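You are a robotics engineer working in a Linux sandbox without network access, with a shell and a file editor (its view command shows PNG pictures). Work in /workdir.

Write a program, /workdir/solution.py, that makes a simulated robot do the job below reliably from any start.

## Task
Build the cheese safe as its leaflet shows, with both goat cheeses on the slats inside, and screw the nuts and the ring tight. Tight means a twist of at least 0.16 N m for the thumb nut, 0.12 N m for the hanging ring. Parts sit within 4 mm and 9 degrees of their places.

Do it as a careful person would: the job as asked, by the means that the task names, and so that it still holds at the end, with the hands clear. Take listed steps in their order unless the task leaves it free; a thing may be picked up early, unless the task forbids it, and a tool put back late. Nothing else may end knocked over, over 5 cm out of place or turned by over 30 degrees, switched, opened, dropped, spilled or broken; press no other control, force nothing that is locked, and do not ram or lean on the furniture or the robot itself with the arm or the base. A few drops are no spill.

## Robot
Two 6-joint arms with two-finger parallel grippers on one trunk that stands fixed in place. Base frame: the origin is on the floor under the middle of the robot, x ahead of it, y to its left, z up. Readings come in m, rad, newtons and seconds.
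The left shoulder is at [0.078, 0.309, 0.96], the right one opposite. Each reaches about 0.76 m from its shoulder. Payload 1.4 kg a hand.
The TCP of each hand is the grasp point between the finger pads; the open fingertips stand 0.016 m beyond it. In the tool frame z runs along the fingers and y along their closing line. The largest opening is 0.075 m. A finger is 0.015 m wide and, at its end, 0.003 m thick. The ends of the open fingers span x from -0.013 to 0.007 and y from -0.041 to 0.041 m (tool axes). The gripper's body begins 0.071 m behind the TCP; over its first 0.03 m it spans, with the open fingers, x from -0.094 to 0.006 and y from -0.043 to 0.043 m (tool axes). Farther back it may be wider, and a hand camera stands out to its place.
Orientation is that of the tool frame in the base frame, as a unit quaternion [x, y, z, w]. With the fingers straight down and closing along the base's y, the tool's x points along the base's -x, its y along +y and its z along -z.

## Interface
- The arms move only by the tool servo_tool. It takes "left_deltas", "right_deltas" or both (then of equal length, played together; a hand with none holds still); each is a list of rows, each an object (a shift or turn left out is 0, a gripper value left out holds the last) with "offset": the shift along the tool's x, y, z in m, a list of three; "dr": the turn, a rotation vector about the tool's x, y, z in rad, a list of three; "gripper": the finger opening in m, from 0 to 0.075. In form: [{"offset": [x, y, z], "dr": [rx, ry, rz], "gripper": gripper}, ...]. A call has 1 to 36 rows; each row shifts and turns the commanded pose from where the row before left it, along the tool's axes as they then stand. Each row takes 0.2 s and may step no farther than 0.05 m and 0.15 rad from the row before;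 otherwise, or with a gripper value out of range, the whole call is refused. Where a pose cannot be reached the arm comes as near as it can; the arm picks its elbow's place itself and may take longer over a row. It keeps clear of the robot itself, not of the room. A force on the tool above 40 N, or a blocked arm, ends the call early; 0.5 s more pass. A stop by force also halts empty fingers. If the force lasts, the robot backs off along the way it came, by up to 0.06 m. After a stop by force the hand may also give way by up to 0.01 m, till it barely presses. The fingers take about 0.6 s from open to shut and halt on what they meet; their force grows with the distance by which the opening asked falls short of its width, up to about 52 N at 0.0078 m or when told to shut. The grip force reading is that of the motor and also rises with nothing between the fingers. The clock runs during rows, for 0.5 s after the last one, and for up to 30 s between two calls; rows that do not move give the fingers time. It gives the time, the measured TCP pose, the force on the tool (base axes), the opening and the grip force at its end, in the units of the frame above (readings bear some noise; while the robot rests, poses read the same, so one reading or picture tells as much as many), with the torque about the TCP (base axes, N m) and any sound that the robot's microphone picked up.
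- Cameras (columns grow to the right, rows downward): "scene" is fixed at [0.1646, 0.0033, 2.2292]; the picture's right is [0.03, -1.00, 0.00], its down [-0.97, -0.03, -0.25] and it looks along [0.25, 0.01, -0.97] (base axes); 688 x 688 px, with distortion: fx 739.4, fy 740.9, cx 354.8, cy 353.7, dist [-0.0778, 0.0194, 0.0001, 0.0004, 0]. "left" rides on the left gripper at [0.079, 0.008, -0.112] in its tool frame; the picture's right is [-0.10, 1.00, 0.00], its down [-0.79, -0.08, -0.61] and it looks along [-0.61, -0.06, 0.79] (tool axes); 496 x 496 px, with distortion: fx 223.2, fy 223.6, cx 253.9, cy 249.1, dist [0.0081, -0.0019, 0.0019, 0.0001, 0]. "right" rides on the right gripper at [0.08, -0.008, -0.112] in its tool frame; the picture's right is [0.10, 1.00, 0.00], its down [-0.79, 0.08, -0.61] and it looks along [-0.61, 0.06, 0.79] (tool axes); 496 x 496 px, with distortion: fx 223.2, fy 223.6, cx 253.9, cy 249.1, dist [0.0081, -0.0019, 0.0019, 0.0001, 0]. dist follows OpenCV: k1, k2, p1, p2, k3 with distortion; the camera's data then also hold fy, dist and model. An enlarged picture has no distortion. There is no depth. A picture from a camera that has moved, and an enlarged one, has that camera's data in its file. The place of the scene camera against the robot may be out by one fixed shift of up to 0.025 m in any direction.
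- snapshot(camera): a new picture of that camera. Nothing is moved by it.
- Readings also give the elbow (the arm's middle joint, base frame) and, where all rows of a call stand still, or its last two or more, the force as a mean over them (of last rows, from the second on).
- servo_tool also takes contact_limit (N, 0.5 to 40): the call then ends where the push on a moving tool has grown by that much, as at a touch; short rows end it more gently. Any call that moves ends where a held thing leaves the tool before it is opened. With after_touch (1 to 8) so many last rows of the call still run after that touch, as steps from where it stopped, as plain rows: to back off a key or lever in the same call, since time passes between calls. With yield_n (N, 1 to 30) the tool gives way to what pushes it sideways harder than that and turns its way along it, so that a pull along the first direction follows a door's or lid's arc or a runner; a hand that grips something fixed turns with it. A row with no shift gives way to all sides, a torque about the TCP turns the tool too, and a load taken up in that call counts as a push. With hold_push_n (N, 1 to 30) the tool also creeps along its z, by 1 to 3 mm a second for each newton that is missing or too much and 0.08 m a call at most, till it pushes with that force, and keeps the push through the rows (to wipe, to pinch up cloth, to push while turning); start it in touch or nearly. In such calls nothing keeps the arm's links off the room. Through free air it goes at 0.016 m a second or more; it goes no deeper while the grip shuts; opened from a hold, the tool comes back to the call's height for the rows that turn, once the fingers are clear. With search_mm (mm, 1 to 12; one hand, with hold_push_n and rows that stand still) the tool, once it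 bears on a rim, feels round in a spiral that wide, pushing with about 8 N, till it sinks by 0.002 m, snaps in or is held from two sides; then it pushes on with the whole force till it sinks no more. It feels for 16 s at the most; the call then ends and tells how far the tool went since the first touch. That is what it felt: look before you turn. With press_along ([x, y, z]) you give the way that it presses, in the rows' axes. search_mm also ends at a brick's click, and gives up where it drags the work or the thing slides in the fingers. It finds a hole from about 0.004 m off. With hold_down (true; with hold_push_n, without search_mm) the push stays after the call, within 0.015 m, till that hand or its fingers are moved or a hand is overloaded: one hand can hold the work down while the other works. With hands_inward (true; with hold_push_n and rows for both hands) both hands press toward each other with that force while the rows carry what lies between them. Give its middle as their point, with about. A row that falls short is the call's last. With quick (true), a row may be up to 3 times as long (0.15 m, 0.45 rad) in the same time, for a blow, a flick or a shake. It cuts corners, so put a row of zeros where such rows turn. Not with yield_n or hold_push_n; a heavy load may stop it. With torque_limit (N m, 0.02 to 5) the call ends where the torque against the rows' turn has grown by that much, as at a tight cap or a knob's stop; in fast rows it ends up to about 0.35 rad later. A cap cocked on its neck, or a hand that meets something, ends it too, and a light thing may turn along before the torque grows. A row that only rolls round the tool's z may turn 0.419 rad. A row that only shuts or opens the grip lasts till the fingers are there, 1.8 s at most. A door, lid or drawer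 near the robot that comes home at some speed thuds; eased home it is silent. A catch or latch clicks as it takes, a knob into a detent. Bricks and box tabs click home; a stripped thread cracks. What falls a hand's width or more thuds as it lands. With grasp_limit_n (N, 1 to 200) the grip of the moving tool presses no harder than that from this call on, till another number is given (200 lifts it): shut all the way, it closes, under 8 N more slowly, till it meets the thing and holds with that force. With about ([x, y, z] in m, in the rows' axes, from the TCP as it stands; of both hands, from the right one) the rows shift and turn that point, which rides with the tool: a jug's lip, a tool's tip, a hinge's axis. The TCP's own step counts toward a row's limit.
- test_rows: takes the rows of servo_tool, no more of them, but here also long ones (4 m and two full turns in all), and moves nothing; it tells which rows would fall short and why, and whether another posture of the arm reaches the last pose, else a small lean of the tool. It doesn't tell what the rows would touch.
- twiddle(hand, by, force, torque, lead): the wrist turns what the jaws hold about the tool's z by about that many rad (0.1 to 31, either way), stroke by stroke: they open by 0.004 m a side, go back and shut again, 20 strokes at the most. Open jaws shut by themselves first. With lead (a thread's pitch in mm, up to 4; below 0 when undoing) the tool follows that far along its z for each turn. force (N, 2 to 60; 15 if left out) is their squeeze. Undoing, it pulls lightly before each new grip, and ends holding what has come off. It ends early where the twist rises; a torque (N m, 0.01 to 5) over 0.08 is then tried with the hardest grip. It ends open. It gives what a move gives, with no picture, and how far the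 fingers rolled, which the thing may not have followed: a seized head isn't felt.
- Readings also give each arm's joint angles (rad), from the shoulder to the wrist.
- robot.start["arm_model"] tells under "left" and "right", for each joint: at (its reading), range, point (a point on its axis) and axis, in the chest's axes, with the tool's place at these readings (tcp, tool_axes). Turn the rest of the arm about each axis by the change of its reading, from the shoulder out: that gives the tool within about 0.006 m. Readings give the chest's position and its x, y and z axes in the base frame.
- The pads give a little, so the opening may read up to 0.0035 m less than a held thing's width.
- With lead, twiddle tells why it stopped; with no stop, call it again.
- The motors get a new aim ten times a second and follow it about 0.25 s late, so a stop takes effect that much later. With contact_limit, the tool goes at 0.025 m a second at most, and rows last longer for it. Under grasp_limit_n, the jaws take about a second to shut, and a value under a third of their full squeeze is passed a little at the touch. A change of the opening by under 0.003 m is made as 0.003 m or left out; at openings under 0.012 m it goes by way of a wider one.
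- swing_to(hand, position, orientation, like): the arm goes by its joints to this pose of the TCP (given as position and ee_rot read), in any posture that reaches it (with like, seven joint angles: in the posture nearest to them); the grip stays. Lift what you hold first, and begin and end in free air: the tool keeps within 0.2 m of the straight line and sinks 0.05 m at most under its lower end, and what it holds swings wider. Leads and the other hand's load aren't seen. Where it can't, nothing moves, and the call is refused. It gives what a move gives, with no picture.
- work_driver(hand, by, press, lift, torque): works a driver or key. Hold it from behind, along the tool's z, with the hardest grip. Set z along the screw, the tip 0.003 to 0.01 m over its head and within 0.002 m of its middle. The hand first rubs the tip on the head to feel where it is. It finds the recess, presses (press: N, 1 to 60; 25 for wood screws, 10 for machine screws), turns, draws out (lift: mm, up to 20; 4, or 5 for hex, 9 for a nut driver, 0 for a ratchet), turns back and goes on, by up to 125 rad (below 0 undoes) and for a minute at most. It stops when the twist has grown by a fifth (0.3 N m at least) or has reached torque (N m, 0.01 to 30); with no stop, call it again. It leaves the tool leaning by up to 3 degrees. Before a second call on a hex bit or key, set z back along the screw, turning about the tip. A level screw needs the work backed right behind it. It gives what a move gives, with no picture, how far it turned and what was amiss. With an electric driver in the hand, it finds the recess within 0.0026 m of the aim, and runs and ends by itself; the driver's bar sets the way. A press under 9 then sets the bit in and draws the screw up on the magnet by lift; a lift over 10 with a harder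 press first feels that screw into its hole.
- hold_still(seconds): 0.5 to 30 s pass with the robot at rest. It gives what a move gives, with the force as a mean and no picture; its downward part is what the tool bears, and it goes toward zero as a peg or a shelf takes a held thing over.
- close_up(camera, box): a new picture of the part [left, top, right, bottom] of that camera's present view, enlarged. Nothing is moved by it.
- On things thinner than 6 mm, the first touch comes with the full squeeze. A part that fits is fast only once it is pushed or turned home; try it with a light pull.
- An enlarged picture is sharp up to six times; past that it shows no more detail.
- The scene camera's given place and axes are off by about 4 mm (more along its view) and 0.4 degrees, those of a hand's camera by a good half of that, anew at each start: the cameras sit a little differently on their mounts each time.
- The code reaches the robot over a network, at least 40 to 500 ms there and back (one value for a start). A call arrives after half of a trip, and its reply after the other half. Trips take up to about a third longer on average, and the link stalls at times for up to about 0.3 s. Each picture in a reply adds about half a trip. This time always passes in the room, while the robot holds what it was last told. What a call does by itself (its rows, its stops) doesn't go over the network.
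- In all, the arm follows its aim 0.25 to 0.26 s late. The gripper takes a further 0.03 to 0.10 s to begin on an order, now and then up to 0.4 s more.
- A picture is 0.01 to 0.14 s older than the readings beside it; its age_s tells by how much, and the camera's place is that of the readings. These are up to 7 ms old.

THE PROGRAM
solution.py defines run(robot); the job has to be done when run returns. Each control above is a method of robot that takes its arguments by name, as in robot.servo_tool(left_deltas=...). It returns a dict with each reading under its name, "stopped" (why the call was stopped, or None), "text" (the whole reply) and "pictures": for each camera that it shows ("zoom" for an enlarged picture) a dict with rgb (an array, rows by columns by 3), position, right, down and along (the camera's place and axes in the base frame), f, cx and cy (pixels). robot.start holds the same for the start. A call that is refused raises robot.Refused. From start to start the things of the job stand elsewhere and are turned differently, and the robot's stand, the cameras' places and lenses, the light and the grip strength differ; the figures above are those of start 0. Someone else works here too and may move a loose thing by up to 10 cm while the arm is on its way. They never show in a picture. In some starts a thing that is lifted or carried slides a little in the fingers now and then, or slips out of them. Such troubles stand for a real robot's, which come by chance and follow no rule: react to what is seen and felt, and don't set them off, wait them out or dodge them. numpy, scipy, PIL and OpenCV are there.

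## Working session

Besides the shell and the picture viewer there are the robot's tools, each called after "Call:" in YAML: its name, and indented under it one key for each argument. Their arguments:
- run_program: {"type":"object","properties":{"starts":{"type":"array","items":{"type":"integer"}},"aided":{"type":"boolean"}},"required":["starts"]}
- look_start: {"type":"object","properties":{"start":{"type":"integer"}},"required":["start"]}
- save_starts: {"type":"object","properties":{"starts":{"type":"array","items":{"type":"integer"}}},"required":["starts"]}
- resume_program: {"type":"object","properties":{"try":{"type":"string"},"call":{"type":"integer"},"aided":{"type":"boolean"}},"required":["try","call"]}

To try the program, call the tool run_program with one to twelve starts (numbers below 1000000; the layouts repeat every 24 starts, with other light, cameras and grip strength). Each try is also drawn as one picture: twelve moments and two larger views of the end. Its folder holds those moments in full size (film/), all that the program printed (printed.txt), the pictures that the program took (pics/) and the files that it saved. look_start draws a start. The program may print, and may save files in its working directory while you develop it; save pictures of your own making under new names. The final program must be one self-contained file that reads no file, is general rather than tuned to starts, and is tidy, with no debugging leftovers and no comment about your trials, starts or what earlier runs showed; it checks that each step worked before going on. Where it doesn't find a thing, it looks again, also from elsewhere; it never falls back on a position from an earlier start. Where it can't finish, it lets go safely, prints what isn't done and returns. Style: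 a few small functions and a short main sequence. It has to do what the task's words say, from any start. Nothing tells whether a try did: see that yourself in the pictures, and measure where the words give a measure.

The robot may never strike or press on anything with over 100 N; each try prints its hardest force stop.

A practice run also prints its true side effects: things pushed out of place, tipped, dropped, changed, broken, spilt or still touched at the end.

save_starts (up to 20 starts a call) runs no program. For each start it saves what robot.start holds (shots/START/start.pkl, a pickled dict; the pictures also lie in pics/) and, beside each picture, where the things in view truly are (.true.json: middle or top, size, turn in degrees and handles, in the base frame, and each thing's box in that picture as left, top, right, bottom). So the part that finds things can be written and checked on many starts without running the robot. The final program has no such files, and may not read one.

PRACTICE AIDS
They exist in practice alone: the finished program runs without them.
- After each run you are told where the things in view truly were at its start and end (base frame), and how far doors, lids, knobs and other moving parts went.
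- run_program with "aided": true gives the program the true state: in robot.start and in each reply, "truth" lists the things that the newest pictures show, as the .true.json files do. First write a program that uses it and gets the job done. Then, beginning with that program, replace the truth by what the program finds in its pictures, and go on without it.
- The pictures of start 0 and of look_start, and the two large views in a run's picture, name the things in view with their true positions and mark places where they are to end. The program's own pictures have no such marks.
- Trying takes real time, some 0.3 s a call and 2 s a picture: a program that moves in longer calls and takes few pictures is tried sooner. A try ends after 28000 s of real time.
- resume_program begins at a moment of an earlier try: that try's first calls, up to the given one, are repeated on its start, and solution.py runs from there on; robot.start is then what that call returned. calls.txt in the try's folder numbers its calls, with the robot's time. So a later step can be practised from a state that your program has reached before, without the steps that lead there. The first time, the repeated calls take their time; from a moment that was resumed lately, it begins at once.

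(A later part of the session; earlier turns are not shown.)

Call:
run_program:
  starts: [153,164,144,156,167,165,151,155]

```text
start 153: the program ran to its end; ended at 3151 s after 1404 calls; force stops 0; side effects: none; picture: runs/033_start153/film.png
truly, at the start (base frame, m): grooved post middle [0.5, -0.369, 0.79], turned 24.0 degrees; gauze panel middle [0.62, -0.295, 0.793], turned 0.0 degrees; oak slat middle [0.515, 0.329, 0.746], turned -82.0 degrees; grooved post middle [0.454, -0.436, 0.79], turned 146.0 degrees; gauze panel middle [0.62, -0.345, 0.793], turned 0.0 degrees; oak slat middle [0.451, 0.24, 0.746], turned -101.0 degrees; grooved post middle [0.494, 0.035, 0.79], turned 174.0 degrees; gauze panel middle [0.62, -0.395, 0.793], turned 0.0 degrees; oak slat middle [0.419, 0.395, 0.746], turned -114.0 degrees; grooved post middle [0.501, -0.523, 0.79], turned -98.0 degrees; gauze panel middle [0.62, -0.445, 0.793], turned 0.0 degrees; oak slat middle [0.445, 0.195, 0.746], turned -91.0 degrees; small goat cheese middle [0.486, 0.12, 0.757], turned 158.0 degrees; small goat cheese middle [0.527, -0.246, 0.757], turned 179.0 degrees; cheese safe roof middle [0.651, 0.176, 0.758], turned 176.0 degrees; thumb nut middle [0.368, -0.229, 0.747], turned -116.0 degrees
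truly, at the end (base frame, m): grooved post middle [0.495, -0.091, 0.81], turned 91.0 degrees; gauze panel middle [0.415, -0.093, 0.809], turned 1.0 degrees; oak slat middle [0.414, -0.033, 0.772], turned -89.0 degrees; gauze panel middle [0.492, -0.013, 0.809], turned 92.0 degrees; oak slat middle [0.416, -0.066, 0.772], turned -89.0 degrees; grooved post middle [0.49, 0.065, 0.81], turned -177.0 degrees; gauze panel middle [0.412, 0.062, 0.809], turned 2.0 degrees; oak slat middle [0.413, 0.034, 0.772], turned -88.0 degrees; gauze panel middle [0.336, -0.018, 0.809], turned 91.0 degrees; oak slat middle [0.413, 0.001, 0.772], turned -89.0 degrees; small goat cheese middle [0.411, 0.015, 0.795], turned 12.0 degrees; small goat cheese middle [0.413, -0.049, 0.795], turned 177.0 degrees; cheese safe roof middle [0.414, -0.014, 0.878], turned -179.0 degrees; thumb nut middle [0.494, -0.092, 0.879], turned -7.0 degrees; thumb nut middle [0.335, 0.061, 0.879], turned -165.0 degrees; thumb nut middle [0.491, 0.064, 0.879], turned 34.0 degrees
78 t166 r216 trouble Failed('no way to get at a nut')
105 t189 r273 trouble Failed('no way to get at a nut')
126 t189 r338 trouble Failed('no way to get at a nut')
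1403 t3144 r3348 end DONE

start 164: the program ran to its end; ended at 2931 s after 1275 calls; force stops 0; side effects: none; picture: runs/033_start164/film.png
truly, at the start (base frame, m): grooved post middle [0.349, -0.393, 0.79], turned -136.0 degrees; gauze panel middle [0.62, -0.345, 0.793], turned 0.0 degrees; oak slat middle [0.681, 0.263, 0.746], turned -142.0 degrees; grooved post middle [0.489, -0.518, 0.79], turned -36.0 degrees; gauze panel middle [0.62, -0.395, 0.793], turned 0.0 degrees; oak slat middle [0.384, 0.261, 0.746], turned -79.0 degrees; grooved post middle [0.673, -0.287, 0.79], turned 145.0 degrees; gauze panel middle [0.62, -0.445, 0.793], turned 0.0 degrees; oak slat middle [0.412, 0.328, 0.746], turned 80.0 degrees; grooved post middle [0.36, -0.328, 0.79], turned -44.0 degrees; gauze panel middle [0.62, -0.495, 0.793], turned 0.0 degrees; oak slat middle [0.485, 0.032, 0.746], turned 166.0 degrees; small goat cheese middle [0.402, 0.069, 0.757], turned 3.0 degrees; small goat cheese middle [0.421, -0.091, 0.757], turned -19.0 degrees; cheese safe roof middle [0.62, 0.091, 0.758], turned -91.0 degrees; thumb nut middle [0.362, -0.208, 0.747], turned -45.0 degrees
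truly, at the end (base frame, m): grooved post middle [0.496, -0.073, 0.81], turned 179.0 degrees; gauze panel middle [0.495, -0.151, 0.809], turned 89.0 degrees; grooved post middle [0.495, -0.228, 0.81], turned 89.0 degrees; gauze panel middle [0.419, -0.071, 0.809], turned -1.0 degrees; oak slat middle [0.419, -0.098, 0.772], turned -91.0 degrees; grooved post middle [0.341, -0.07, 0.81], turned -91.0 degrees; gauze panel middle [0.417, -0.226, 0.809], turned -1.0 degrees; oak slat middle [0.42, -0.132, 0.772], turned 89.0 degrees; grooved post middle [0.339, -0.226, 0.81], turned 0.0 degrees; gauze panel middle [0.34, -0.147, 0.809], turned 89.0 degrees; oak slat middle [0.417, -0.165, 0.772], turned 89.0 degrees; small goat cheese middle [0.417, -0.18, 0.795], turned 144.0 degrees; small goat cheese middle [0.418, -0.116, 0.795], turned 33.0 degrees; cheese safe roof middle [0.419, -0.15, 0.878], turned -91.0 degrees; thumb nut middle [0.339, -0.226, 0.879], turned -14.0 degrees; thumb nut middle [0.341, -0.07, 0.879], turned -72.0 degrees
47 t109 r127 trouble Failed('the cheese has slipped out')
107 t226 r290 trouble Failed('the nut is not where it should be')
1096 t2479 r2610 trouble Failed('the nut does not come tight')
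1274 t2924 r2983 end DONE

start 144: the program ran to its end; ended at 2869 s after 1113 calls; force stops 0; side effects: none; picture: runs/033_start144/film.png
truly, at the start (base frame, m): grooved post middle [0.51, -0.37, 0.79], turned -33.0 degrees; gauze panel middle [0.67, -0.245, 0.793], turned 0.0 degrees; oak slat middle [0.539, 0.501, 0.746], turned 73.0 degrees; grooved post middle [0.504, -0.221, 0.79], turned 21.0 degrees; gauze panel middle [0.67, -0.295, 0.793], turned 0.0 degrees; oak slat middle [0.429, 0.35, 0.746], turned -65.0 degrees; grooved post middle [0.792, -0.421, 0.79], turned -42.0 degrees; gauze panel middle [0.67, -0.345, 0.793], turned 0.0 degrees; oak slat middle [0.46, 0.291, 0.746], turned -92.0 degrees; grooved post middle [0.525, -0.469, 0.79], turned -130.0 degrees; gauze panel middle [0.67, -0.395, 0.793], turned 0.0 degrees; oak slat middle [0.452, 0.261, 0.746], turned -89.0 degrees; small goat cheese middle [0.45, 0.192, 0.757], turned -99.0 degrees; small goat cheese middle [0.459, -0.006, 0.757], turned 61.0 degrees; cheese safe roof middle [0.695, 0.301, 0.758], turned 111.0 degrees; thumb nut middle [0.518, 0.098, 0.747], turned -15.0 degrees
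truly, at the end (base frame, m): gauze panel middle [0.466, -0.126, 0.809], turned 2.0 degrees; oak slat middle [0.464, -0.099, 0.772], turned 92.0 degrees; oak slat middle [0.461, 0.001, 0.772], turned -88.0 degrees; grooved post middle [0.387, -0.129, 0.81], turned 2.0 degrees; oak slat middle [0.462, -0.032, 0.772], turned -88.0 degrees; grooved post middle [0.382, 0.026, 0.81], turned -89.0 degrees; gauze panel middle [0.385, -0.052, 0.809], turned 92.0 degrees; oak slat middle [0.464, -0.066, 0.772], turned -88.0 degrees; small goat cheese middle [0.464, -0.083, 0.795], turned -126.0 degrees; small goat cheese middle [0.462, -0.015, 0.795], turned -147.0 degrees; cheese safe roof middle [0.463, -0.048, 0.878], turned 92.0 degrees; thumb nut middle [0.538, 0.032, 0.879], turned 50.0 degrees; thumb nut middle [0.382, 0.026, 0.879], turned 116.0 degrees; thumb nut middle [0.543, -0.124, 0.879], turned -70.0 degrees; thumb nut middle [0.387, -0.129, 0.879], turned -164.0 degrees; hanging ring middle [0.463, -0.048, 0.914], turned 100.0 degrees
1112 t2862 r3056 end DONE

start 156: the program ran to its end; ended at 2649 s after 1163 calls; force stops 0; side effects: none; picture: runs/033_start156/film.png
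truly, at the start (base frame, m): grooved post middle [0.459, -0.305, 0.79], turned -50.0 degrees; gauze panel middle [0.62, -0.145, 0.793], turned 0.0 degrees; oak slat middle [0.408, 0.379, 0.746], turned 90.0 degrees; grooved post middle [0.519, -0.398, 0.79], turned -110.0 degrees; gauze panel middle [0.62, -0.195, 0.793], turned 0.0 degrees; oak slat middle [0.485, 0.573, 0.746], turned -74.0 degrees; grooved post middle [0.625, -0.083, 0.79], turned 38.0 degrees; gauze panel middle [0.62, -0.245, 0.793], turned 0.0 degrees; oak slat middle [0.462, 0.231, 0.746], turned -13.0 degrees; grooved post middle [0.574, -0.394, 0.79], turned -83.0 degrees; gauze panel middle [0.62, -0.295, 0.793], turned 0.0 degrees; oak slat middle [0.417, 0.34, 0.746], turned -97.0 degrees; small goat cheese middle [0.374, 0.251, 0.757], turned 112.0 degrees; small goat cheese middle [0.351, 0.113, 0.757], turned -10.0 degrees; cheese safe roof middle [0.627, 0.364, 0.758], turned -73.0 degrees; thumb nut middle [0.415, 0.113, 0.747], turned -140.0 degrees
truly, at the end (base frame, m): grooved post middle [0.494, -0.028, 0.81], turned 91.0 degrees; gauze panel middle [0.338, 0.05, 0.809], turned 90.0 degrees; oak slat middle [0.417, 0.032, 0.772], turned 90.0 degrees; grooved post middle [0.492, 0.128, 0.81], turned -178.0 degrees; gauze panel middle [0.414, 0.127, 0.809], turned 0.0 degrees; oak slat middle [0.414, 0.1, 0.772], turned -90.0 degrees; gauze panel middle [0.416, -0.028, 0.809], turned 0.0 degrees; oak slat middle [0.415, 0.0, 0.772], turned -89.0 degrees; grooved post middle [0.338, -0.028, 0.81], turned 0.0 degrees; gauze panel middle [0.492, 0.049, 0.809], turned 91.0 degrees; oak slat middle [0.414, 0.066, 0.772], turned -90.0 degrees; small goat cheese middle [0.413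, 0.081, 0.795], turned 74.0 degrees; small goat cheese middle [0.413, 0.017, 0.795], turned -51.0 degrees; cheese safe roof middle [0.415, 0.049, 0.878], turned -89.0 degrees; thumb nut middle [0.493, 0.128, 0.879], turned 28.0 degrees; thumb nut middle [0.337, 0.127, 0.879], turned 34.0 degrees
1162 t2643 r2795 end DONE

start 167: the program ran to its end; ended at 2791 s after 1139 calls; force stops 0; side effects: none; picture: runs/033_start167/film.png
truly, at the start (base frame, m): grooved post middle [0.538, -0.658, 0.79], turned -108.0 degrees; gauze panel middle [0.47, -0.395, 0.793], turned 0.0 degrees; oak slat middle [0.233, 0.267, 0.746], turned 31.0 degrees; grooved post middle [0.283, -0.341, 0.79], turned 95.0 degrees; gauze panel middle [0.47, -0.445, 0.793], turned 0.0 degrees; oak slat middle [0.252, 0.13, 0.746], turned -97.0 degrees; grooved post middle [0.255, -0.249, 0.79], turned -176.0 degrees; gauze panel middle [0.47, -0.495, 0.793], turned 0.0 degrees; oak slat middle [0.28, -0.073, 0.746], turned -101.0 degrees; grooved post middle [0.253, -0.398, 0.79], turned 52.0 degrees; gauze panel middle [0.47, -0.545, 0.793], turned 0.0 degrees; oak slat middle [0.309, 0.038, 0.746], turned 12.0 degrees; small goat cheese middle [0.351, 0.253, 0.757], turned -84.0 degrees; small goat cheese middle [0.573, -0.143, 0.757], turned -96.0 degrees; cheese safe roof middle [0.485, 0.064, 0.758], turned -107.0 degrees; thumb nut middle [0.172, -0.053, 0.747], turned 49.0 degrees
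truly, at the end (base frame, m): grooved post middle [0.342, -0.124, 0.81], turned -91.0 degrees; gauze panel middle [0.422, -0.278, 0.809], turned 1.0 degrees; oak slat middle [0.419, -0.184, 0.772], turned -89.0 degrees; grooved post middle [0.498, -0.123, 0.81], turned 180.0 degrees; gauze panel middle [0.42, -0.123, 0.809], turned 1.0 degrees; oak slat middle [0.42, -0.217, 0.772], turned -89.0 degrees; grooved post middle [0.5, -0.278, 0.81], turned 90.0 degrees; gauze panel middle [0.343, -0.202, 0.809], turned 91.0 degrees; oak slat middle [0.422, -0.251, 0.772], turned -89.0 degrees; grooved post middle [0.343, -0.279, 0.81], turned 1.0 degrees; gauze panel middle [0.499, -0.201, 0.809], turned 91.0 degrees; oak slat middle [0.421, -0.151, 0.772], turned 90.0 degrees; small goat cheese middle [0.422, -0.235, 0.795], turned 125.0 degrees; small goat cheese middle [0.421, -0.17, 0.795], turned -18.0 degrees; cheese safe roof middle [0.421, -0.201, 0.878], turned -89.0 degrees; thumb nut middle [0.342, -0.124, 0.879], turned 175.0 degrees
236 t599 r979 trouble Failed('the cheese is not in its seat')
545 t1137 r1622 trouble Failed('the panel is not in its seat')
1138 t2786 r3136 end DONE

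start 165: the program ran to its end; ended at 2984 s after 1100 calls; force stops 0; side effects: none; picture: runs/033_start165/film.png
truly, at the start (base frame, m): grooved post middle [0.423, -0.309, 0.79], turned 40.0 degrees; gauze panel middle [0.62, -0.245, 0.793], turned 0.0 degrees; oak slat middle [0.559, 0.358, 0.746], turned 91.0 degrees; grooved post middle [0.746, -0.073, 0.79], turned 98.0 degrees; gauze panel middle [0.62, -0.295, 0.793], turned 0.0 degrees; oak slat middle [0.357, 0.156, 0.746], turned -9.0 degrees; grooved post middle [0.722, -0.136, 0.79], turned -130.0 degrees; gauze panel middle [0.62, -0.345, 0.793], turned 0.0 degrees; oak slat middle [0.43, 0.299, 0.746], turned -92.0 degrees; grooved post middle [0.373, -0.177, 0.79], turned 74.0 degrees; gauze panel middle [0.62, -0.395, 0.793], turned 0.0 degrees; oak slat middle [0.412, 0.493, 0.746], turned 151.0 degrees; small goat cheese middle [0.431, 0.21, 0.757], turned 124.0 degrees; small goat cheese middle [0.429, 0.117, 0.757], turned -76.0 degrees; cheese safe roof middle [0.626, 0.188, 0.758], turned -164.0 degrees; thumb nut middle [0.43, -0.189, 0.747], turned 101.0 degrees
truly, at the end (base frame, m): grooved post middle [0.492, -0.125, 0.81], turned 90.0 degrees; gauze panel middle [0.335, -0.051, 0.809], turned 92.0 degrees; oak slat middle [0.413, -0.099, 0.772], turned 92.0 degrees; grooved post middle [0.337, -0.128, 0.81], turned 2.0 degrees; gauze panel middle [0.415, -0.126, 0.809], turned 1.0 degrees; oak slat middle [0.411, 0.001, 0.772], turned 92.0 degrees; grooved post middle [0.488, 0.031, 0.81], turned -179.0 degrees; gauze panel middle [0.409, 0.028, 0.809], turned 1.0 degrees; oak slat middle [0.413, -0.066, 0.772], turned -88.0 degrees; grooved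 post middle [0.333, 0.027, 0.81], turned -88.0 degrees; gauze panel middle [0.489, -0.048, 0.809], turned 92.0 degrees; oak slat middle [0.411, -0.032, 0.772], turned 92.0 degrees; small goat cheese middle [0.412, -0.016, 0.795], turned 81.0 degrees; small goat cheese middle [0.413, -0.082, 0.795], turned -97.0 degrees; cheese safe roof middle [0.412, -0.048, 0.878], turned -179.0 degrees; thumb nut middle [0.333, 0.027, 0.879], turned 95.0 degrees
1099 t2977 r3057 end DONE

start 151: the program ran to its end; ended at 2796 s after 1206 calls; force stops 0; side effects: none; picture: runs/033_start151/film.png
truly, at the start (base frame, m): grooved post middle [0.434, -0.206, 0.79], turned 81.0 degrees; gauze panel middle [0.62, -0.345, 0.793], turned 0.0 degrees; oak slat middle [0.432, 0.048, 0.746], turned 111.0 degrees; grooved post middle [0.4, -0.268, 0.79], turned 101.0 degrees; gauze panel middle [0.62, -0.395, 0.793], turned 0.0 degrees; oak slat middle [0.483, 0.361, 0.746], turned 91.0 degrees; grooved post middle [0.374, -0.521, 0.79], turned -94.0 degrees; gauze panel middle [0.62, -0.445, 0.793], turned 0.0 degrees; oak slat middle [0.561, 0.163, 0.746], turned 19.0 degrees; grooved post middle [0.693, -0.555, 0.79], turned 158.0 degrees; gauze panel middle [0.62, -0.495, 0.793], turned 0.0 degrees; oak slat middle [0.425, 0.173, 0.746], turned -109.0 degrees; small goat cheese middle [0.4, 0.261, 0.757], turned -49.0 degrees; small goat cheese middle [0.41, -0.047, 0.757], turned -177.0 degrees; cheese safe roof middle [0.741, 0.18, 0.758], turned -82.0 degrees; thumb nut middle [0.347, -0.05, 0.747], turned 133.0 degrees
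truly, at the end (base frame, m): grooved post middle [0.491, -0.23, 0.81], turned 86.0 degrees; gauze panel middle [0.492, -0.153, 0.809], turned 89.0 degrees; oak slat middle [0.415, -0.169, 0.772], turned 90.0 degrees; grooved post middle [0.492, -0.074, 0.81], turned 179.0 degrees; gauze panel middle [0.413, -0.074, 0.809], turned 0.0 degrees; oak slat middle [0.414, -0.135, 0.772], turned 90.0 degrees; grooved post middle [0.336, -0.229, 0.81], turned 1.0 degrees; gauze panel middle [0.413, -0.229, 0.809], turned 0.0 degrees; oak slat middle [0.414, -0.201, 0.772], turned 90.0 degrees; grooved post middle [0.336, -0.073, 0.81], turned -91.0 degrees; gauze panel middle [0.336, -0.152, 0.809], turned 90.0 degrees; oak slat middle [0.413, -0.102, 0.772], turned -90.0 degrees; small goat cheese middle [0.414, -0.185, 0.795], turned -76.0 degrees; small goat cheese middle [0.414, -0.12, 0.795], turned 67.0 degrees; cheese safe roof middle [0.415, -0.151, 0.878], turned -90.0 degrees; thumb nut middle [0.493, -0.074, 0.879], turned -44.0 degrees
1205 t2790 r3111 end DONE

start 155: the program ran to its end; ended at 2802 s after 1224 calls; force stops 0; side effects: none; picture: runs/033_start155/film.png
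truly, at the start (base frame, m): grooved post middle [0.473, -0.191, 0.79], turned -99.0 degrees; gauze panel middle [0.62, -0.195, 0.793], turned 0.0 degrees; oak slat middle [0.41, 0.479, 0.746], turned -5.0 degrees; grooved post middle [0.707, -0.15, 0.79], turned 76.0 degrees; gauze panel middle [0.62, -0.245, 0.793], turned 0.0 degrees; oak slat middle [0.512, 0.41, 0.746], turned -82.0 degrees; grooved post middle [0.514, -0.397, 0.79], turned -97.0 degrees; gauze panel middle [0.62, -0.295, 0.793], turned 0.0 degrees; oak slat middle [0.454, 0.351, 0.746], turned -100.0 degrees; grooved post middle [0.781, -0.337, 0.79], turned -167.0 degrees; gauze panel middle [0.62, -0.345, 0.793], turned 0.0 degrees; oak slat middle [0.446, 0.293, 0.746], turned -99.0 degrees; small goat cheese middle [0.403, 0.218, 0.757], turned -33.0 degrees; small goat cheese middle [0.388, 0.096, 0.757], turned -78.0 degrees; cheese safe roof middle [0.656, 0.246, 0.758], turned -91.0 degrees; thumb nut middle [0.53, -0.155, 0.747], turned -38.0 degrees
truly, at the end (base frame, m): grooved post middle [0.493, 0.079, 0.81], turned -179.0 degrees; gauze panel middle [0.494, 0.002, 0.809], turned 91.0 degrees; oak slat middle [0.418, -0.017, 0.772], turned -89.0 degrees; gauze panel middle [0.339, -0.001, 0.809], turned 91.0 degrees; oak slat middle [0.413, 0.049, 0.772], turned -89.0 degrees; grooved post middle [0.494, -0.077, 0.81], turned 89.0 degrees; gauze panel middle [0.417, -0.077, 0.809], turned 1.0 degrees; oak slat middle [0.416, -0.05, 0.772], turned -89.0 degrees; grooved post middle [0.337, 0.077, 0.81], turned -87.0 degrees; gauze panel middle [0.415, 0.079, 0.809], turned 1.0 degrees; oak slat middle [0.417, 0.017, 0.772], turned -89.0 degrees; small goat cheese middle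 [0.412, 0.032, 0.795], turned 146.0 degrees; small goat cheese middle [0.415, -0.033, 0.795], turned 15.0 degrees; cheese safe roof middle [0.416, 0.0, 0.878], turned -90.0 degrees; thumb nut middle [0.336, 0.077, 0.879], turned 13.0 degrees; thumb nut middle [0.338, -0.079, 0.879], turned -144.0 degrees
531 t1069 r1433 trouble Failed('the roof is not where it should be')
1222 t2790 r3051 end DONE
```

```bash
cd /workdir; export OMP_NUM_THREADS=1 OPENBLAS_NUM_THREADS=1; python3 tmp/t40.py 033 2>&1 | tail -12; awk '$1>=990 && $1<=1130' runs/033_start164/log.txt | grep "stroke\|trouble\|seated\|started\|lowered\|leg" | cut -c1-140
```

```text
144 n12 dx 0.1 dy -3.2 rot -0.01 scale 0.2% rms 0.3 | rack x 671 y%50 -4 yaw -0.03 | rack x 671 y%50 -1 yaw 0.12 | rack x 671 y%50 -1 yaw 0.13
151 n12 dx 2.6 dy 3.0 rot 0.01 scale 0.2% rms 0.3 | rack x 623 y%50 2 yaw 0.06 | rack x 623 y%50 2 yaw 0.01 | rack x 623 y%50 2 yaw 0.01
153 n12 dx -1.4 dy 1.6 rot -0.16 scale 0.3% rms 0.3 | rack x 618 y%50 0 yaw -0.31 | rack x 618 y%50 1 yaw -0.21 | rack x 618 y%50 1 yaw -0.21
155 n12 dx -2.6 dy 0.7 rot 0.31 scale 0.4% rms 0.2 | rack x 619 y%50 1 yaw 0.23 | rack x 618 y%50 1 yaw 0.12 | rack x 618 y%50 1 yaw 0.14
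156 n12 dx -0.8 dy -2.2 rot -0.11 scale 0.3% rms 0.2 | rack x 619 y%50 -3 yaw -0.23 | rack x 620 y%50 -2 yaw -0.01 | rack x 620 y%50 -3 yaw -0.01
164 n12 dx 2.2 dy -0.7 rot -0.11 scale 0.3% rms 0.4 | rack x 622 y%50 -2 yaw -0.20 | rack x 622 y%50 -2 yaw -0.19 | rack x 621 y%50 -2 yaw -0.20
165 n12 dx 3.0 dy 0.8 rot -0.09 scale 0.2% rms 0.3 | rack x 623 y%50 -1 yaw -0.02 | rack x 622 y%50 -1 yaw -0.05 | rack x 621 y%50 -1 yaw -0.06
167 n12 dx -0.9 dy -3.4 rot -0.14 scale 0.3% rms 0.3 | rack x 468 y%50 -5 yaw -0.16 | rack x 468 y%50 -4 yaw -0.26 | rack x 468 y%50 -4 yaw -0.26
1006 t2224 r2400 lowered nut 0.005 [-0.1 -0.1  1.7  0.7  1.   0.4] [-0.5  0.4  3.2]
1008 t2240 r2416 started 201
1011 t2243 r2420 seated nut [ -0.2  -0.    6.4  -0.1   0.1 159.7]
1011 t2243 r2423 strokes right 232 pitch 3.52
1021 t2273 r2442 stroke nut 10 232 twist -0.01 height 8.95 turns 1.2 
1026 t2292 r2458 stroke nut 10 232 twist 0.04 height 8.27 turns 1.85 
1031 t2311 r2473 stroke nut 10 232 twist 0.08 height 7.57 turns 2.49 
1036 t2331 r2487 stroke nut 10 231 twist 0.04 height 6.94 turns 3.13 
1044 t2354 r2503 stroke nut 10 232 twist 0.07 height 6.31 turns 3.78 
1049 t2373 r2517 stroke nut 10 232 twist 0.03 height 5.73 turns 4.42 
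1054 t2392 r2534 stroke nut 10 231 twist 0.02 height 5.07 turns 5.06 
1060 t2416 r2556 stroke nut 200 231 twist 0.02 height 4.28 turns 5.71 
1066 t2439 r2578 stroke nut 200 195 twist -0.06 height 3.79 turns 6.25 stopped in row 12 (right hand)
1070 t2450 r2585 stroke nut 200 16.1 twist -0.23 height 3.81 turns 6.29 stopped in row 6 (right hand):
1077 t2458 r2591 stroke nut 200 2.02 twist -0.12 height 3.81 turns 6.3 stopped in row 3 (right hand):
1081 t2462 r2596 stroke nut 200 1.53 twist -0.05 height 3.8 turns 6.3 stopped in row 3 (right hand):
1087 t2469 r2602 stroke nut 200 2.71 twist -0.13 height 3.8 turns 6.31 stopped in row 3 (right hand):
1094 t2476 r2608 stroke nut 200 2.61 twist -0.26 height 3.88 turns 6.32 stopped in row 3 (right hand):
1096 t2479 r2610 trouble Failed('the nut does not come tight')
1101 t2488 r2620 strokes left 218 pitch 3.67
1110 t2508 r2630 stroke nut 200 1.57 twist -0.11 height 0.901 turns 6.32 stopped in row 3 (left hand): 
1114 t2513 r2634 stroke nut 200 2.95 twist -0.14 height 0.767 turns 6.33 stopped in row 3 (left hand): 
1120 t2522 r2642 stroke nut 40 28.4 twist 0.28 height 0.801 turns 6.41 
1122 t2524 r2648 leg ring right False 1.5 pitch 14 14
```

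```bash
cd /workdir && awk '$1>=215 && $1<=262' runs/033_start167/log.txt | grep -v "sent" | cut -c1-150 | uniq | awk '!/look/ || ++n%3==0' | head -50; echo; awk '$1>=530 && $1<=556' runs/033_start167/log.txt | cut -c1-150 | head -50
```

```text
218 t524 r767 look l+r cheese 0.77
218 t524 r781 look l+r cheese 1.08
218 t524 r795 look l+r cheese 0.76
218 t524 r808 look l+r cheese 0.79
218 t524 r818 look l+r cheese 0.85
218 t524 r829 look l+r cheese 0.69
218 t524 r842 look l+r cheese 0.81
218 t524 r848 look l+r cheese 0.94
218 t524 r854 look l+r cheese 0.80
218 t524 r856 relocated cheese 0.621 1.29 0.636 1.03 0.648 0.954 0.567 0.799 0.736 0.695 0.769 0.722 0.645 0.743 0.445 0.487 0.6 0.537 0.663 0.907 0.6
218 t524 r856 line up [ 3.4  6.7 -2.3  1.1 -1.3 -0.3]
221 t556 r874 line up [ 0.5  0.5  0.7  0.5 -0.5 -0. ]
224 t558 r879 look l+r cheese 1.50 base 1.51
224 t558 r879 line up [-0.3  0.3  3.1  0.2 -0.2  0.1]
227 t561 r891 look l+r cheese 1.36
227 t561 r898 look l+r cheese 1.17
227 t561 r905 look l+r cheese 1.10
227 t561 r911 look l+r cheese 0.94
227 t561 r921 look l+r cheese 1.14
227 t561 r926 look l+r cheese 0.94
227 t561 r932 look l+r cheese 0.70
227 t561 r940 look l+r cheese 1.61
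227 t561 r946 look l+r cheese 1.50
227 t561 r947 relocated cheese 1.32 1.39 1.44 1.13 1.43 0.978 1.01 0.859 1.19 0.841 0.774 0.78 1.05 0.694 0.775 0.745 0.685 0.727 0.609 1.3 1.56 1.57 
227 t561 r948 line up [ 4.3 -2.1  7.4  0.1 -0.6  0.2]
230 t593 r970 look l+r cheese 1.73 base 1.51
230 t593 r970 line up [ 1.3  1.7  1.5  0.5 -0.2 -0.1]
233 t596 r975 lowered cheese 0 [ 0.1 -0.5  1.2 -0.1 -0.3 -0.1] [-0.1  0.7  0.4]
236 t599 r979 look l cheese 1.46 base 1.45
236 t599 r979 shifted cheese
236 t599 r979 seated cheese [ 1.7 -4.4  1.8  1.2 -1.1  0.3]
236 t599 r979 trouble Failed('the cheese is not in its seat')
243 t617 r990 look s roof 1.74
245 t617 r993 look s post 1.82
246 t617 r997 look s post 1.86
248 t617 r1002 look s cheese 1.55
250 t617 r1006 look s nut 1.82
250 t617 r1006 shifted nut
252 t617 r1010 look s nut 1.50
252 t617 r1011 shifted nut
253 t617 r1013 look s ring 1.81
255 t617 r1016 look s panel 1.61
256 t617 r1020 look s panel 1.59
258 t617 r1023 look s panel 1.59
258 t617 r1026 leg cheese right True 0.8 pitch 20 22
260 t639 r1031 look r cheese 1.33
260 t639 r1031 shifted cheese
260 t639 r1031 line up [-0.7  1.   2.7  0.3 -0.1  0.6]
262 t642 r1034 line up [-1.2  1.6  1.8  0.2 -0.   0.4]

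530 t1116 r1596 look r+l panel 1.57 base 1.34
530 t1116 r1596 line up [ 1.3 -0.4 -0.2 -0.1 -0.  -0.1]
531 t1118 r1597 sent r3 F[ 0  0 -1] g5.3 
533 t1118 r1600 look r+l panel 1.58 base 1.35
533 t1118 r1600 line up [1.2 0.  1.3 0.  0.1 0. ]
534 t1124 r1603 sent r16 F[1 0 0] g5.3 
536 t1124 r1606 look r+l panel 1.58 base 1.42
536 t1124 r1606 lowered panel 0.094 [-0.2 -1.  -0.5 -0.2  0.   0.1] [0.7 0.2 0.4]
537 t1128 r1609 sent r8 F[-1  0  0] g5.3 
539 t1128 r1611 look r+l panel 1.55 base 1.39
539 t1128 r1611 lowered panel 0.05 [-0.3  0.1  0.4  0.1 -0.2  0.1] [-0.7 -0.2  0.3]
540 t1132 r1614 sent r8 F[0 0 6] g5.3 
542 t1132 r1616 look r+l panel 1.58 base 1.37
542 t1132 r1616 lowered panel -0.001 [-0.9 -0.3  1.6 -0.1  0.  -0.1] [ 0.2 -0.3  6.4]
543 t1136 r1619 sent r1 F[0 0 0] g17.3 
544 t1137 r1619 sent r4 F[ 0  0 -2] g17.3 
545 t1137 r1621 look r panel 1.41 base 1.43
545 t1137 r1622 look r panel 1.66 base 1.42
545 t1137 r1622 shifted panel
545 t1137 r1622 seated panel [ 0.2  5.2 -0.   3.1  0.   0.1]
545 t1137 r1622 trouble Failed('the panel is not in its seat')
546 t1140 r1623 sent r1 F[0 0 0] g29.3 
547 t1142 r1623 sent r5 F[ 1  0 -1] g29.3 
548 t1148 r1625 sent l30 F[ 0 -2 -2] g75.0 
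549 t1155 r1628 sent r29 F[ 0  2 -2] g29.3 
550 t1155 r1630 look s base 1.57 post 1.77 post 1.79 post 1.71 post 1.49 cheese 1.54 cheese 1.55 slat 1.50
551 t1155 r1632 look s roof 1.72
551 t1155 r1633 look s roof 1.74
552 t1155 r1634 look s nut 1.80
552 t1155 r1636 look s nut 1.83
553 t1155 r1637 look s nut 1.43
553 t1155 r1637 look s nut 1.57
553 t1155 r1637 shifted nut
554 t1155 r1638 look s nut 1.45
554 t1155 r1639 look s nut 1.53
554 t1155 r1639 shifted nut
555 t1155 r1640 look s ring 1.82
555 t1155 r1641 look s ring 1.82
556 t1155 r1642 look s nut 1.55
556 t1155 r1643 look s nut 1.45
```

```bash
cd /workdir && for f in runs/0{21,24,25,26,30,32,33}_*/log.txt; do grep -H -B4 "slipped out" $f | grep -v "look" | sed 's/runs\///; s/\/log.txt//' | cut -c1-130; done; ls runs/0{21,24,25,26,30,32,33}_* -d | wc -l
```

```text
021_start26-217 t468 r287 sent l2 F[0 0 1] g54.8 
021_start26-218 t470 r288 sent l5 F[ 1  1 -1] g47.5 stopped in row 5 (left hand): the held thing left the tool; the commanded pose
021_start26-218 t470 r288 trouble Failed('the left arm was stopped: stopped in row 5 (left hand): the held thing left the tool; th
021_start26-219 t472 r288 sent l5 F[ 0  0 -1] g17.3 
021_start26:219 t472 r288 trouble Failed('the cheese has slipped out')
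021_start27-105 t212 r162 sent r2 F[0 1 0] g54.9 
021_start27-106 t214 r163 sent r5 F[ 0  0 -1] g35.6 stopped in row 5 (right hand): the held thing left the tool; the commanded pos
021_start27-106 t214 r163 trouble Failed('the right arm was stopped: stopped in row 5 (right hand): the held thing left the tool; 
021_start27-107 t216 r164 sent r5 F[ 1  1 -1] g0.0 
021_start27:107 t216 r164 trouble Failed('the cheese has slipped out')
021_start30-43 t90 r72 sent r2 F[0 0 0] g54.7 
021_start30-44 t93 r73 sent r5 F[0 0 0] g33.6 stopped in row 5 (right hand): the held thing left the tool; the commanded pose is n
021_start30-44 t93 r73 trouble Failed('the right arm was stopped: stopped in row 5 (right hand): the held thing left the tool; the
021_start30-45 t95 r74 sent r5 F[-1  0 -1] g1.6 
021_start30:45 t95 r74 trouble Failed('the cheese has slipped out')
--
021_start30-695 t1113 r875 sent r3 F[-1  1  2] g39.0 
021_start30-696 t1114 r875 sent r2 F[0 0 0] g22.4 
021_start30-697 t1116 r876 sent r6 F[ 0  0 -2] g22.4 
021_start30-698 t1119 r877 sent r20 F[0 0 0] g0.0 stopped in row 6 (right hand): the held thing left the tool; the commanded pose 
021_start30:698 t1119 r877 trouble Failed('the nut has slipped out')
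--
021_start30-1024 t1830 r1469 line up [ 0.2 -3.1  0.   0.1 -0.1 -0. ]
021_start30-1025 t1832 r1469 sent r3 F[-3  1  1] g38.7 
021_start30-1026 t1833 r1470 sent r2 F[-1  0  1] g22.4 
021_start30-1027 t1834 r1471 sent r5 F[ 1  0 -2] g0.0 stopped in row 5 (right hand): the held thing left the tool; the commanded p
021_start30:1027 t1834 r1471 trouble Failed('the nut has slipped out')
025_start69-1054 t2369 r1981 line up [ 0.8  1.1  0.2  0.3 -0.4  0.4]
025_start69-1055 t2371 r1982 sent r2 F[0 0 1] g24.8 
025_start69-1056 t2372 r1983 sent r6 F[ 1  0 -2] g0.0 stopped in row 5 (right hand): the held thing left the tool; the commanded p
025_start69:1056 t2372 r1983 trouble Failed('the ring has slipped out')
025_start71-646 t1159 r1177 line up [-1.   2.  -0.4 -0.1 -0.1  0. ]
025_start71-647 t1160 r1177 sent r3 F[-1 -3  0] g39.5 
025_start71-648 t1162 r1177 sent r2 F[0 1 1] g22.6 
025_start71-649 t1163 r1178 sent r6 F[ 0  0 -2] g0.0 stopped in row 5 (right hand): the held thing left the tool; the commanded po
025_start71:649 t1163 r1178 trouble Failed('the nut has slipped out')
030_start107-229 t430 r495 line up [-1.   0.8  0.4 -0.3  0.2  0.2]
030_start107-230 t433 r496 sent l2 F[0 0 1] g55.0 
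030_start107-231 t434 r497 sent l5 F[ 0  1 -3] g55.0 
030_start107-232 t439 r502 sent l30 F[0 0 1] g30.8 stopped in row 9 (left hand): the held thing left the tool; the commanded pose 
030_start107:232 t439 r502 trouble Failed('the cheese has slipped out')
030_start109-78 t139 r203 sent l3 F[ 2 -1 -1] g38.9 
030_start109-79 t140 r204 sent l2 F[0 1 0] g22.7 
030_start109-80 t142 r205 sent l5 F[ 2 -1 -2] g22.7 
030_start109-81 t144 r206 sent l40 F[0 0 0] g0.0 stopped in row 4 (left hand): the held thing left the tool; the commanded pose is
030_start109:81 t144 r206 trouble Failed('the nut has slipped out')
030_start110-43 t95 r140 line up [-2.3 -0.3 -2.   0.2 -0.3 -0.3]
030_start110-44 t96 r140 sent r3 F[-1 -1 -1] g71.0 
030_start110-45 t99 r141 sent r2 F[1 2 0] g54.8 
030_start110-46 t102 r142 sent r5 F[ 0  0 -1] g24.4 stopped in row 5 (right hand): the held thing left the tool; the commanded pos
030_start110:46 t102 r142 trouble Failed('the cheese has slipped out')
032_start133-43 t94 r122 sent r3 F[ 1  1 -1] g71.0 
032_start133-44 t97 r123 sent r2 F[1 1 0] g54.2 
032_start133-45 t98 r124 sent r5 F[ 1  1 -2] g54.2 
032_start133-46 t101 r125 sent r11 F[-4 -3  1] g26.9 stopped in row 5 (right hand): the held thing left the tool; the commanded po
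032_start133:46 t101 r125 trouble Failed('the cheese has slipped out')
033_start164-44 t103 r125 line up [ 0.1  1.   1.7 -0.2  0.1 -0.1]
033_start164-45 t104 r125 sent r3 F[-1 -1  0] g71.0 
033_start164-46 t107 r126 sent r2 F[-2 -1  0] g54.9 
033_start164-47 t109 r127 sent r5 F[ 0  0 -1] g48.7 stopped in row 5 (right hand): the held thing left the tool; the commanded pos
033_start164:47 t109 r127 trouble Failed('the cheese has slipped out')
44
```

```bash
cd /workdir && for f in runs/033_*/log.txt; do echo $f; grep "stroke ring" $f | tail -4 | cut -c1-110; done; cat runs/033_start151/*.json 2>/dev/null | head -c 600; ls runs/033_start151
```

```text
runs/033_start144/log.txt
1098 t2828 r3026 stroke ring 200 89.4 twist 0.03 height 1.25 turns 5.64 
1102 t2840 r3038 stroke ring 200 90.4 twist 0.05 height 0.85 turns 5.89 
1106 t2852 r3049 stroke ring 200 37.8 twist -0.07 height 0.871 turns 6 stopped in row 11 (right hand)
1110 t2859 r3054 stroke ring 200 -0.121 twist 0.23 height 1.01 turns 6 stopped in row 3 (right hand):
runs/033_start151/log.txt
1187 t2746 r3073 stroke ring 200 180 twist 0.04 height 1.57 turns 5.51 
1192 t2768 r3096 stroke ring 200 180 twist 0.17 height 1.05 turns 6.01 
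1199 t2782 r3105 stroke ring 200 11.6 twist 0.05 height 0.916 turns 6.04 stopped in row 4 (right hand):
1203 t2787 r3110 stroke ring 200 0.31 twist -0.02 height 0.893 turns 6.04 stopped in row 3 (right hand):
runs/033_start153/log.txt
1382 t3104 r3313 stroke ring 200 89.8 twist 0.07 height 1.08 turns 5.63 
1388 t3117 r3325 stroke ring 200 90 twist 0.07 height 0.88 turns 5.88 
1395 t3132 r3339 stroke ring 200 44.5 twist 0.12 height 0.65 turns 6.01 stopped in row 13 (left hand):
1401 t3141 r3346 stroke ring 200 1.44 twist -0.19 height 0.941 turns 6.01 stopped in row 2 (left hand): 
runs/033_start155/log.txt
1200 t2750 r3014 stroke ring 200 89.9 twist 0.06 height 1.78 turns 5.68 
1207 t2764 r3028 stroke ring 200 91.2 twist -0.01 height 1.43 turns 5.94 
1214 t2778 r3043 stroke ring 200 31.5 twist -0.13 height 1.44 turns 6.02 stopped in row 10 (right hand)
1220 t2787 r3049 stroke ring 200 1.51 twist 0.03 height 1.5 turns 6.03 stopped in row 3 (right hand):
runs/033_start156/log.txt
1141 t2597 r2750 stroke ring 200 179 twist 0.03 height 1.65 turns 5.4 
1149 t2620 r2775 stroke ring 200 180 twist 0.03 height 1.07 turns 5.9 
1156 t2636 r2788 stroke ring 200 31.3 twist 0.04 height 0.942 turns 5.99 stopped in row 9 (left hand): 
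1160 t2640 r2793 stroke ring 200 -0.0102 twist 0.1 height 1.01 turns 5.99 stopped in row 3 (left hand): 
runs/033_start164/log.txt
1251 t2878 r2946 stroke ring 200 182 twist 0.05 height 1.45 turns 5.53 
1259 t2901 r2967 stroke ring 200 180 twist 0.18 height 0.887 turns 6.03 
1266 t2915 r2976 stroke ring 200 6.8 twist 0.09 height 0.814 turns 6.05 stopped in row 3 (right hand):
1272 t2922 r2982 stroke ring 200 0.651 twist 0.05 height 0.792 turns 6.05 stopped in row 3 (right hand):
runs/033_start165/log.txt
1081 t2931 r3019 stroke ring 200 180 twist 0.04 height 1.41 turns 5.53 
1086 t2952 r3042 stroke ring 200 179 twist 0.23 height 0.876 turns 6.03 
1093 t2967 r3050 stroke ring 200 0.869 twist 0.07 height 0.857 turns 6.03 stopped in row 3 (right hand):
1097 t2973 r3055 stroke ring 200 -0.0183 twist 0.12 height 0.89 turns 6.03 stopped in row 3 (right hand):
runs/033_start167/log.txt
1123 t2744 r3100 stroke ring 200 180 twist 0.01 height 1.8 turns 5.31 
1128 t2764 r3118 stroke ring 200 180 twist 0.08 height 1.31 turns 5.81 
1132 t2778 r3131 stroke ring 200 72.3 twist 0.09 height 1.08 turns 6.01 stopped in row 20 (right hand)
1136 t2783 r3135 stroke ring 200 -0.11 twist 0.13 height 1.33 turns 6.01 stopped in row 3 (right hand):
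calls.txt
dbg
film
film.png
log.txt
pics
printed.txt
solution.py
start.pkl
```

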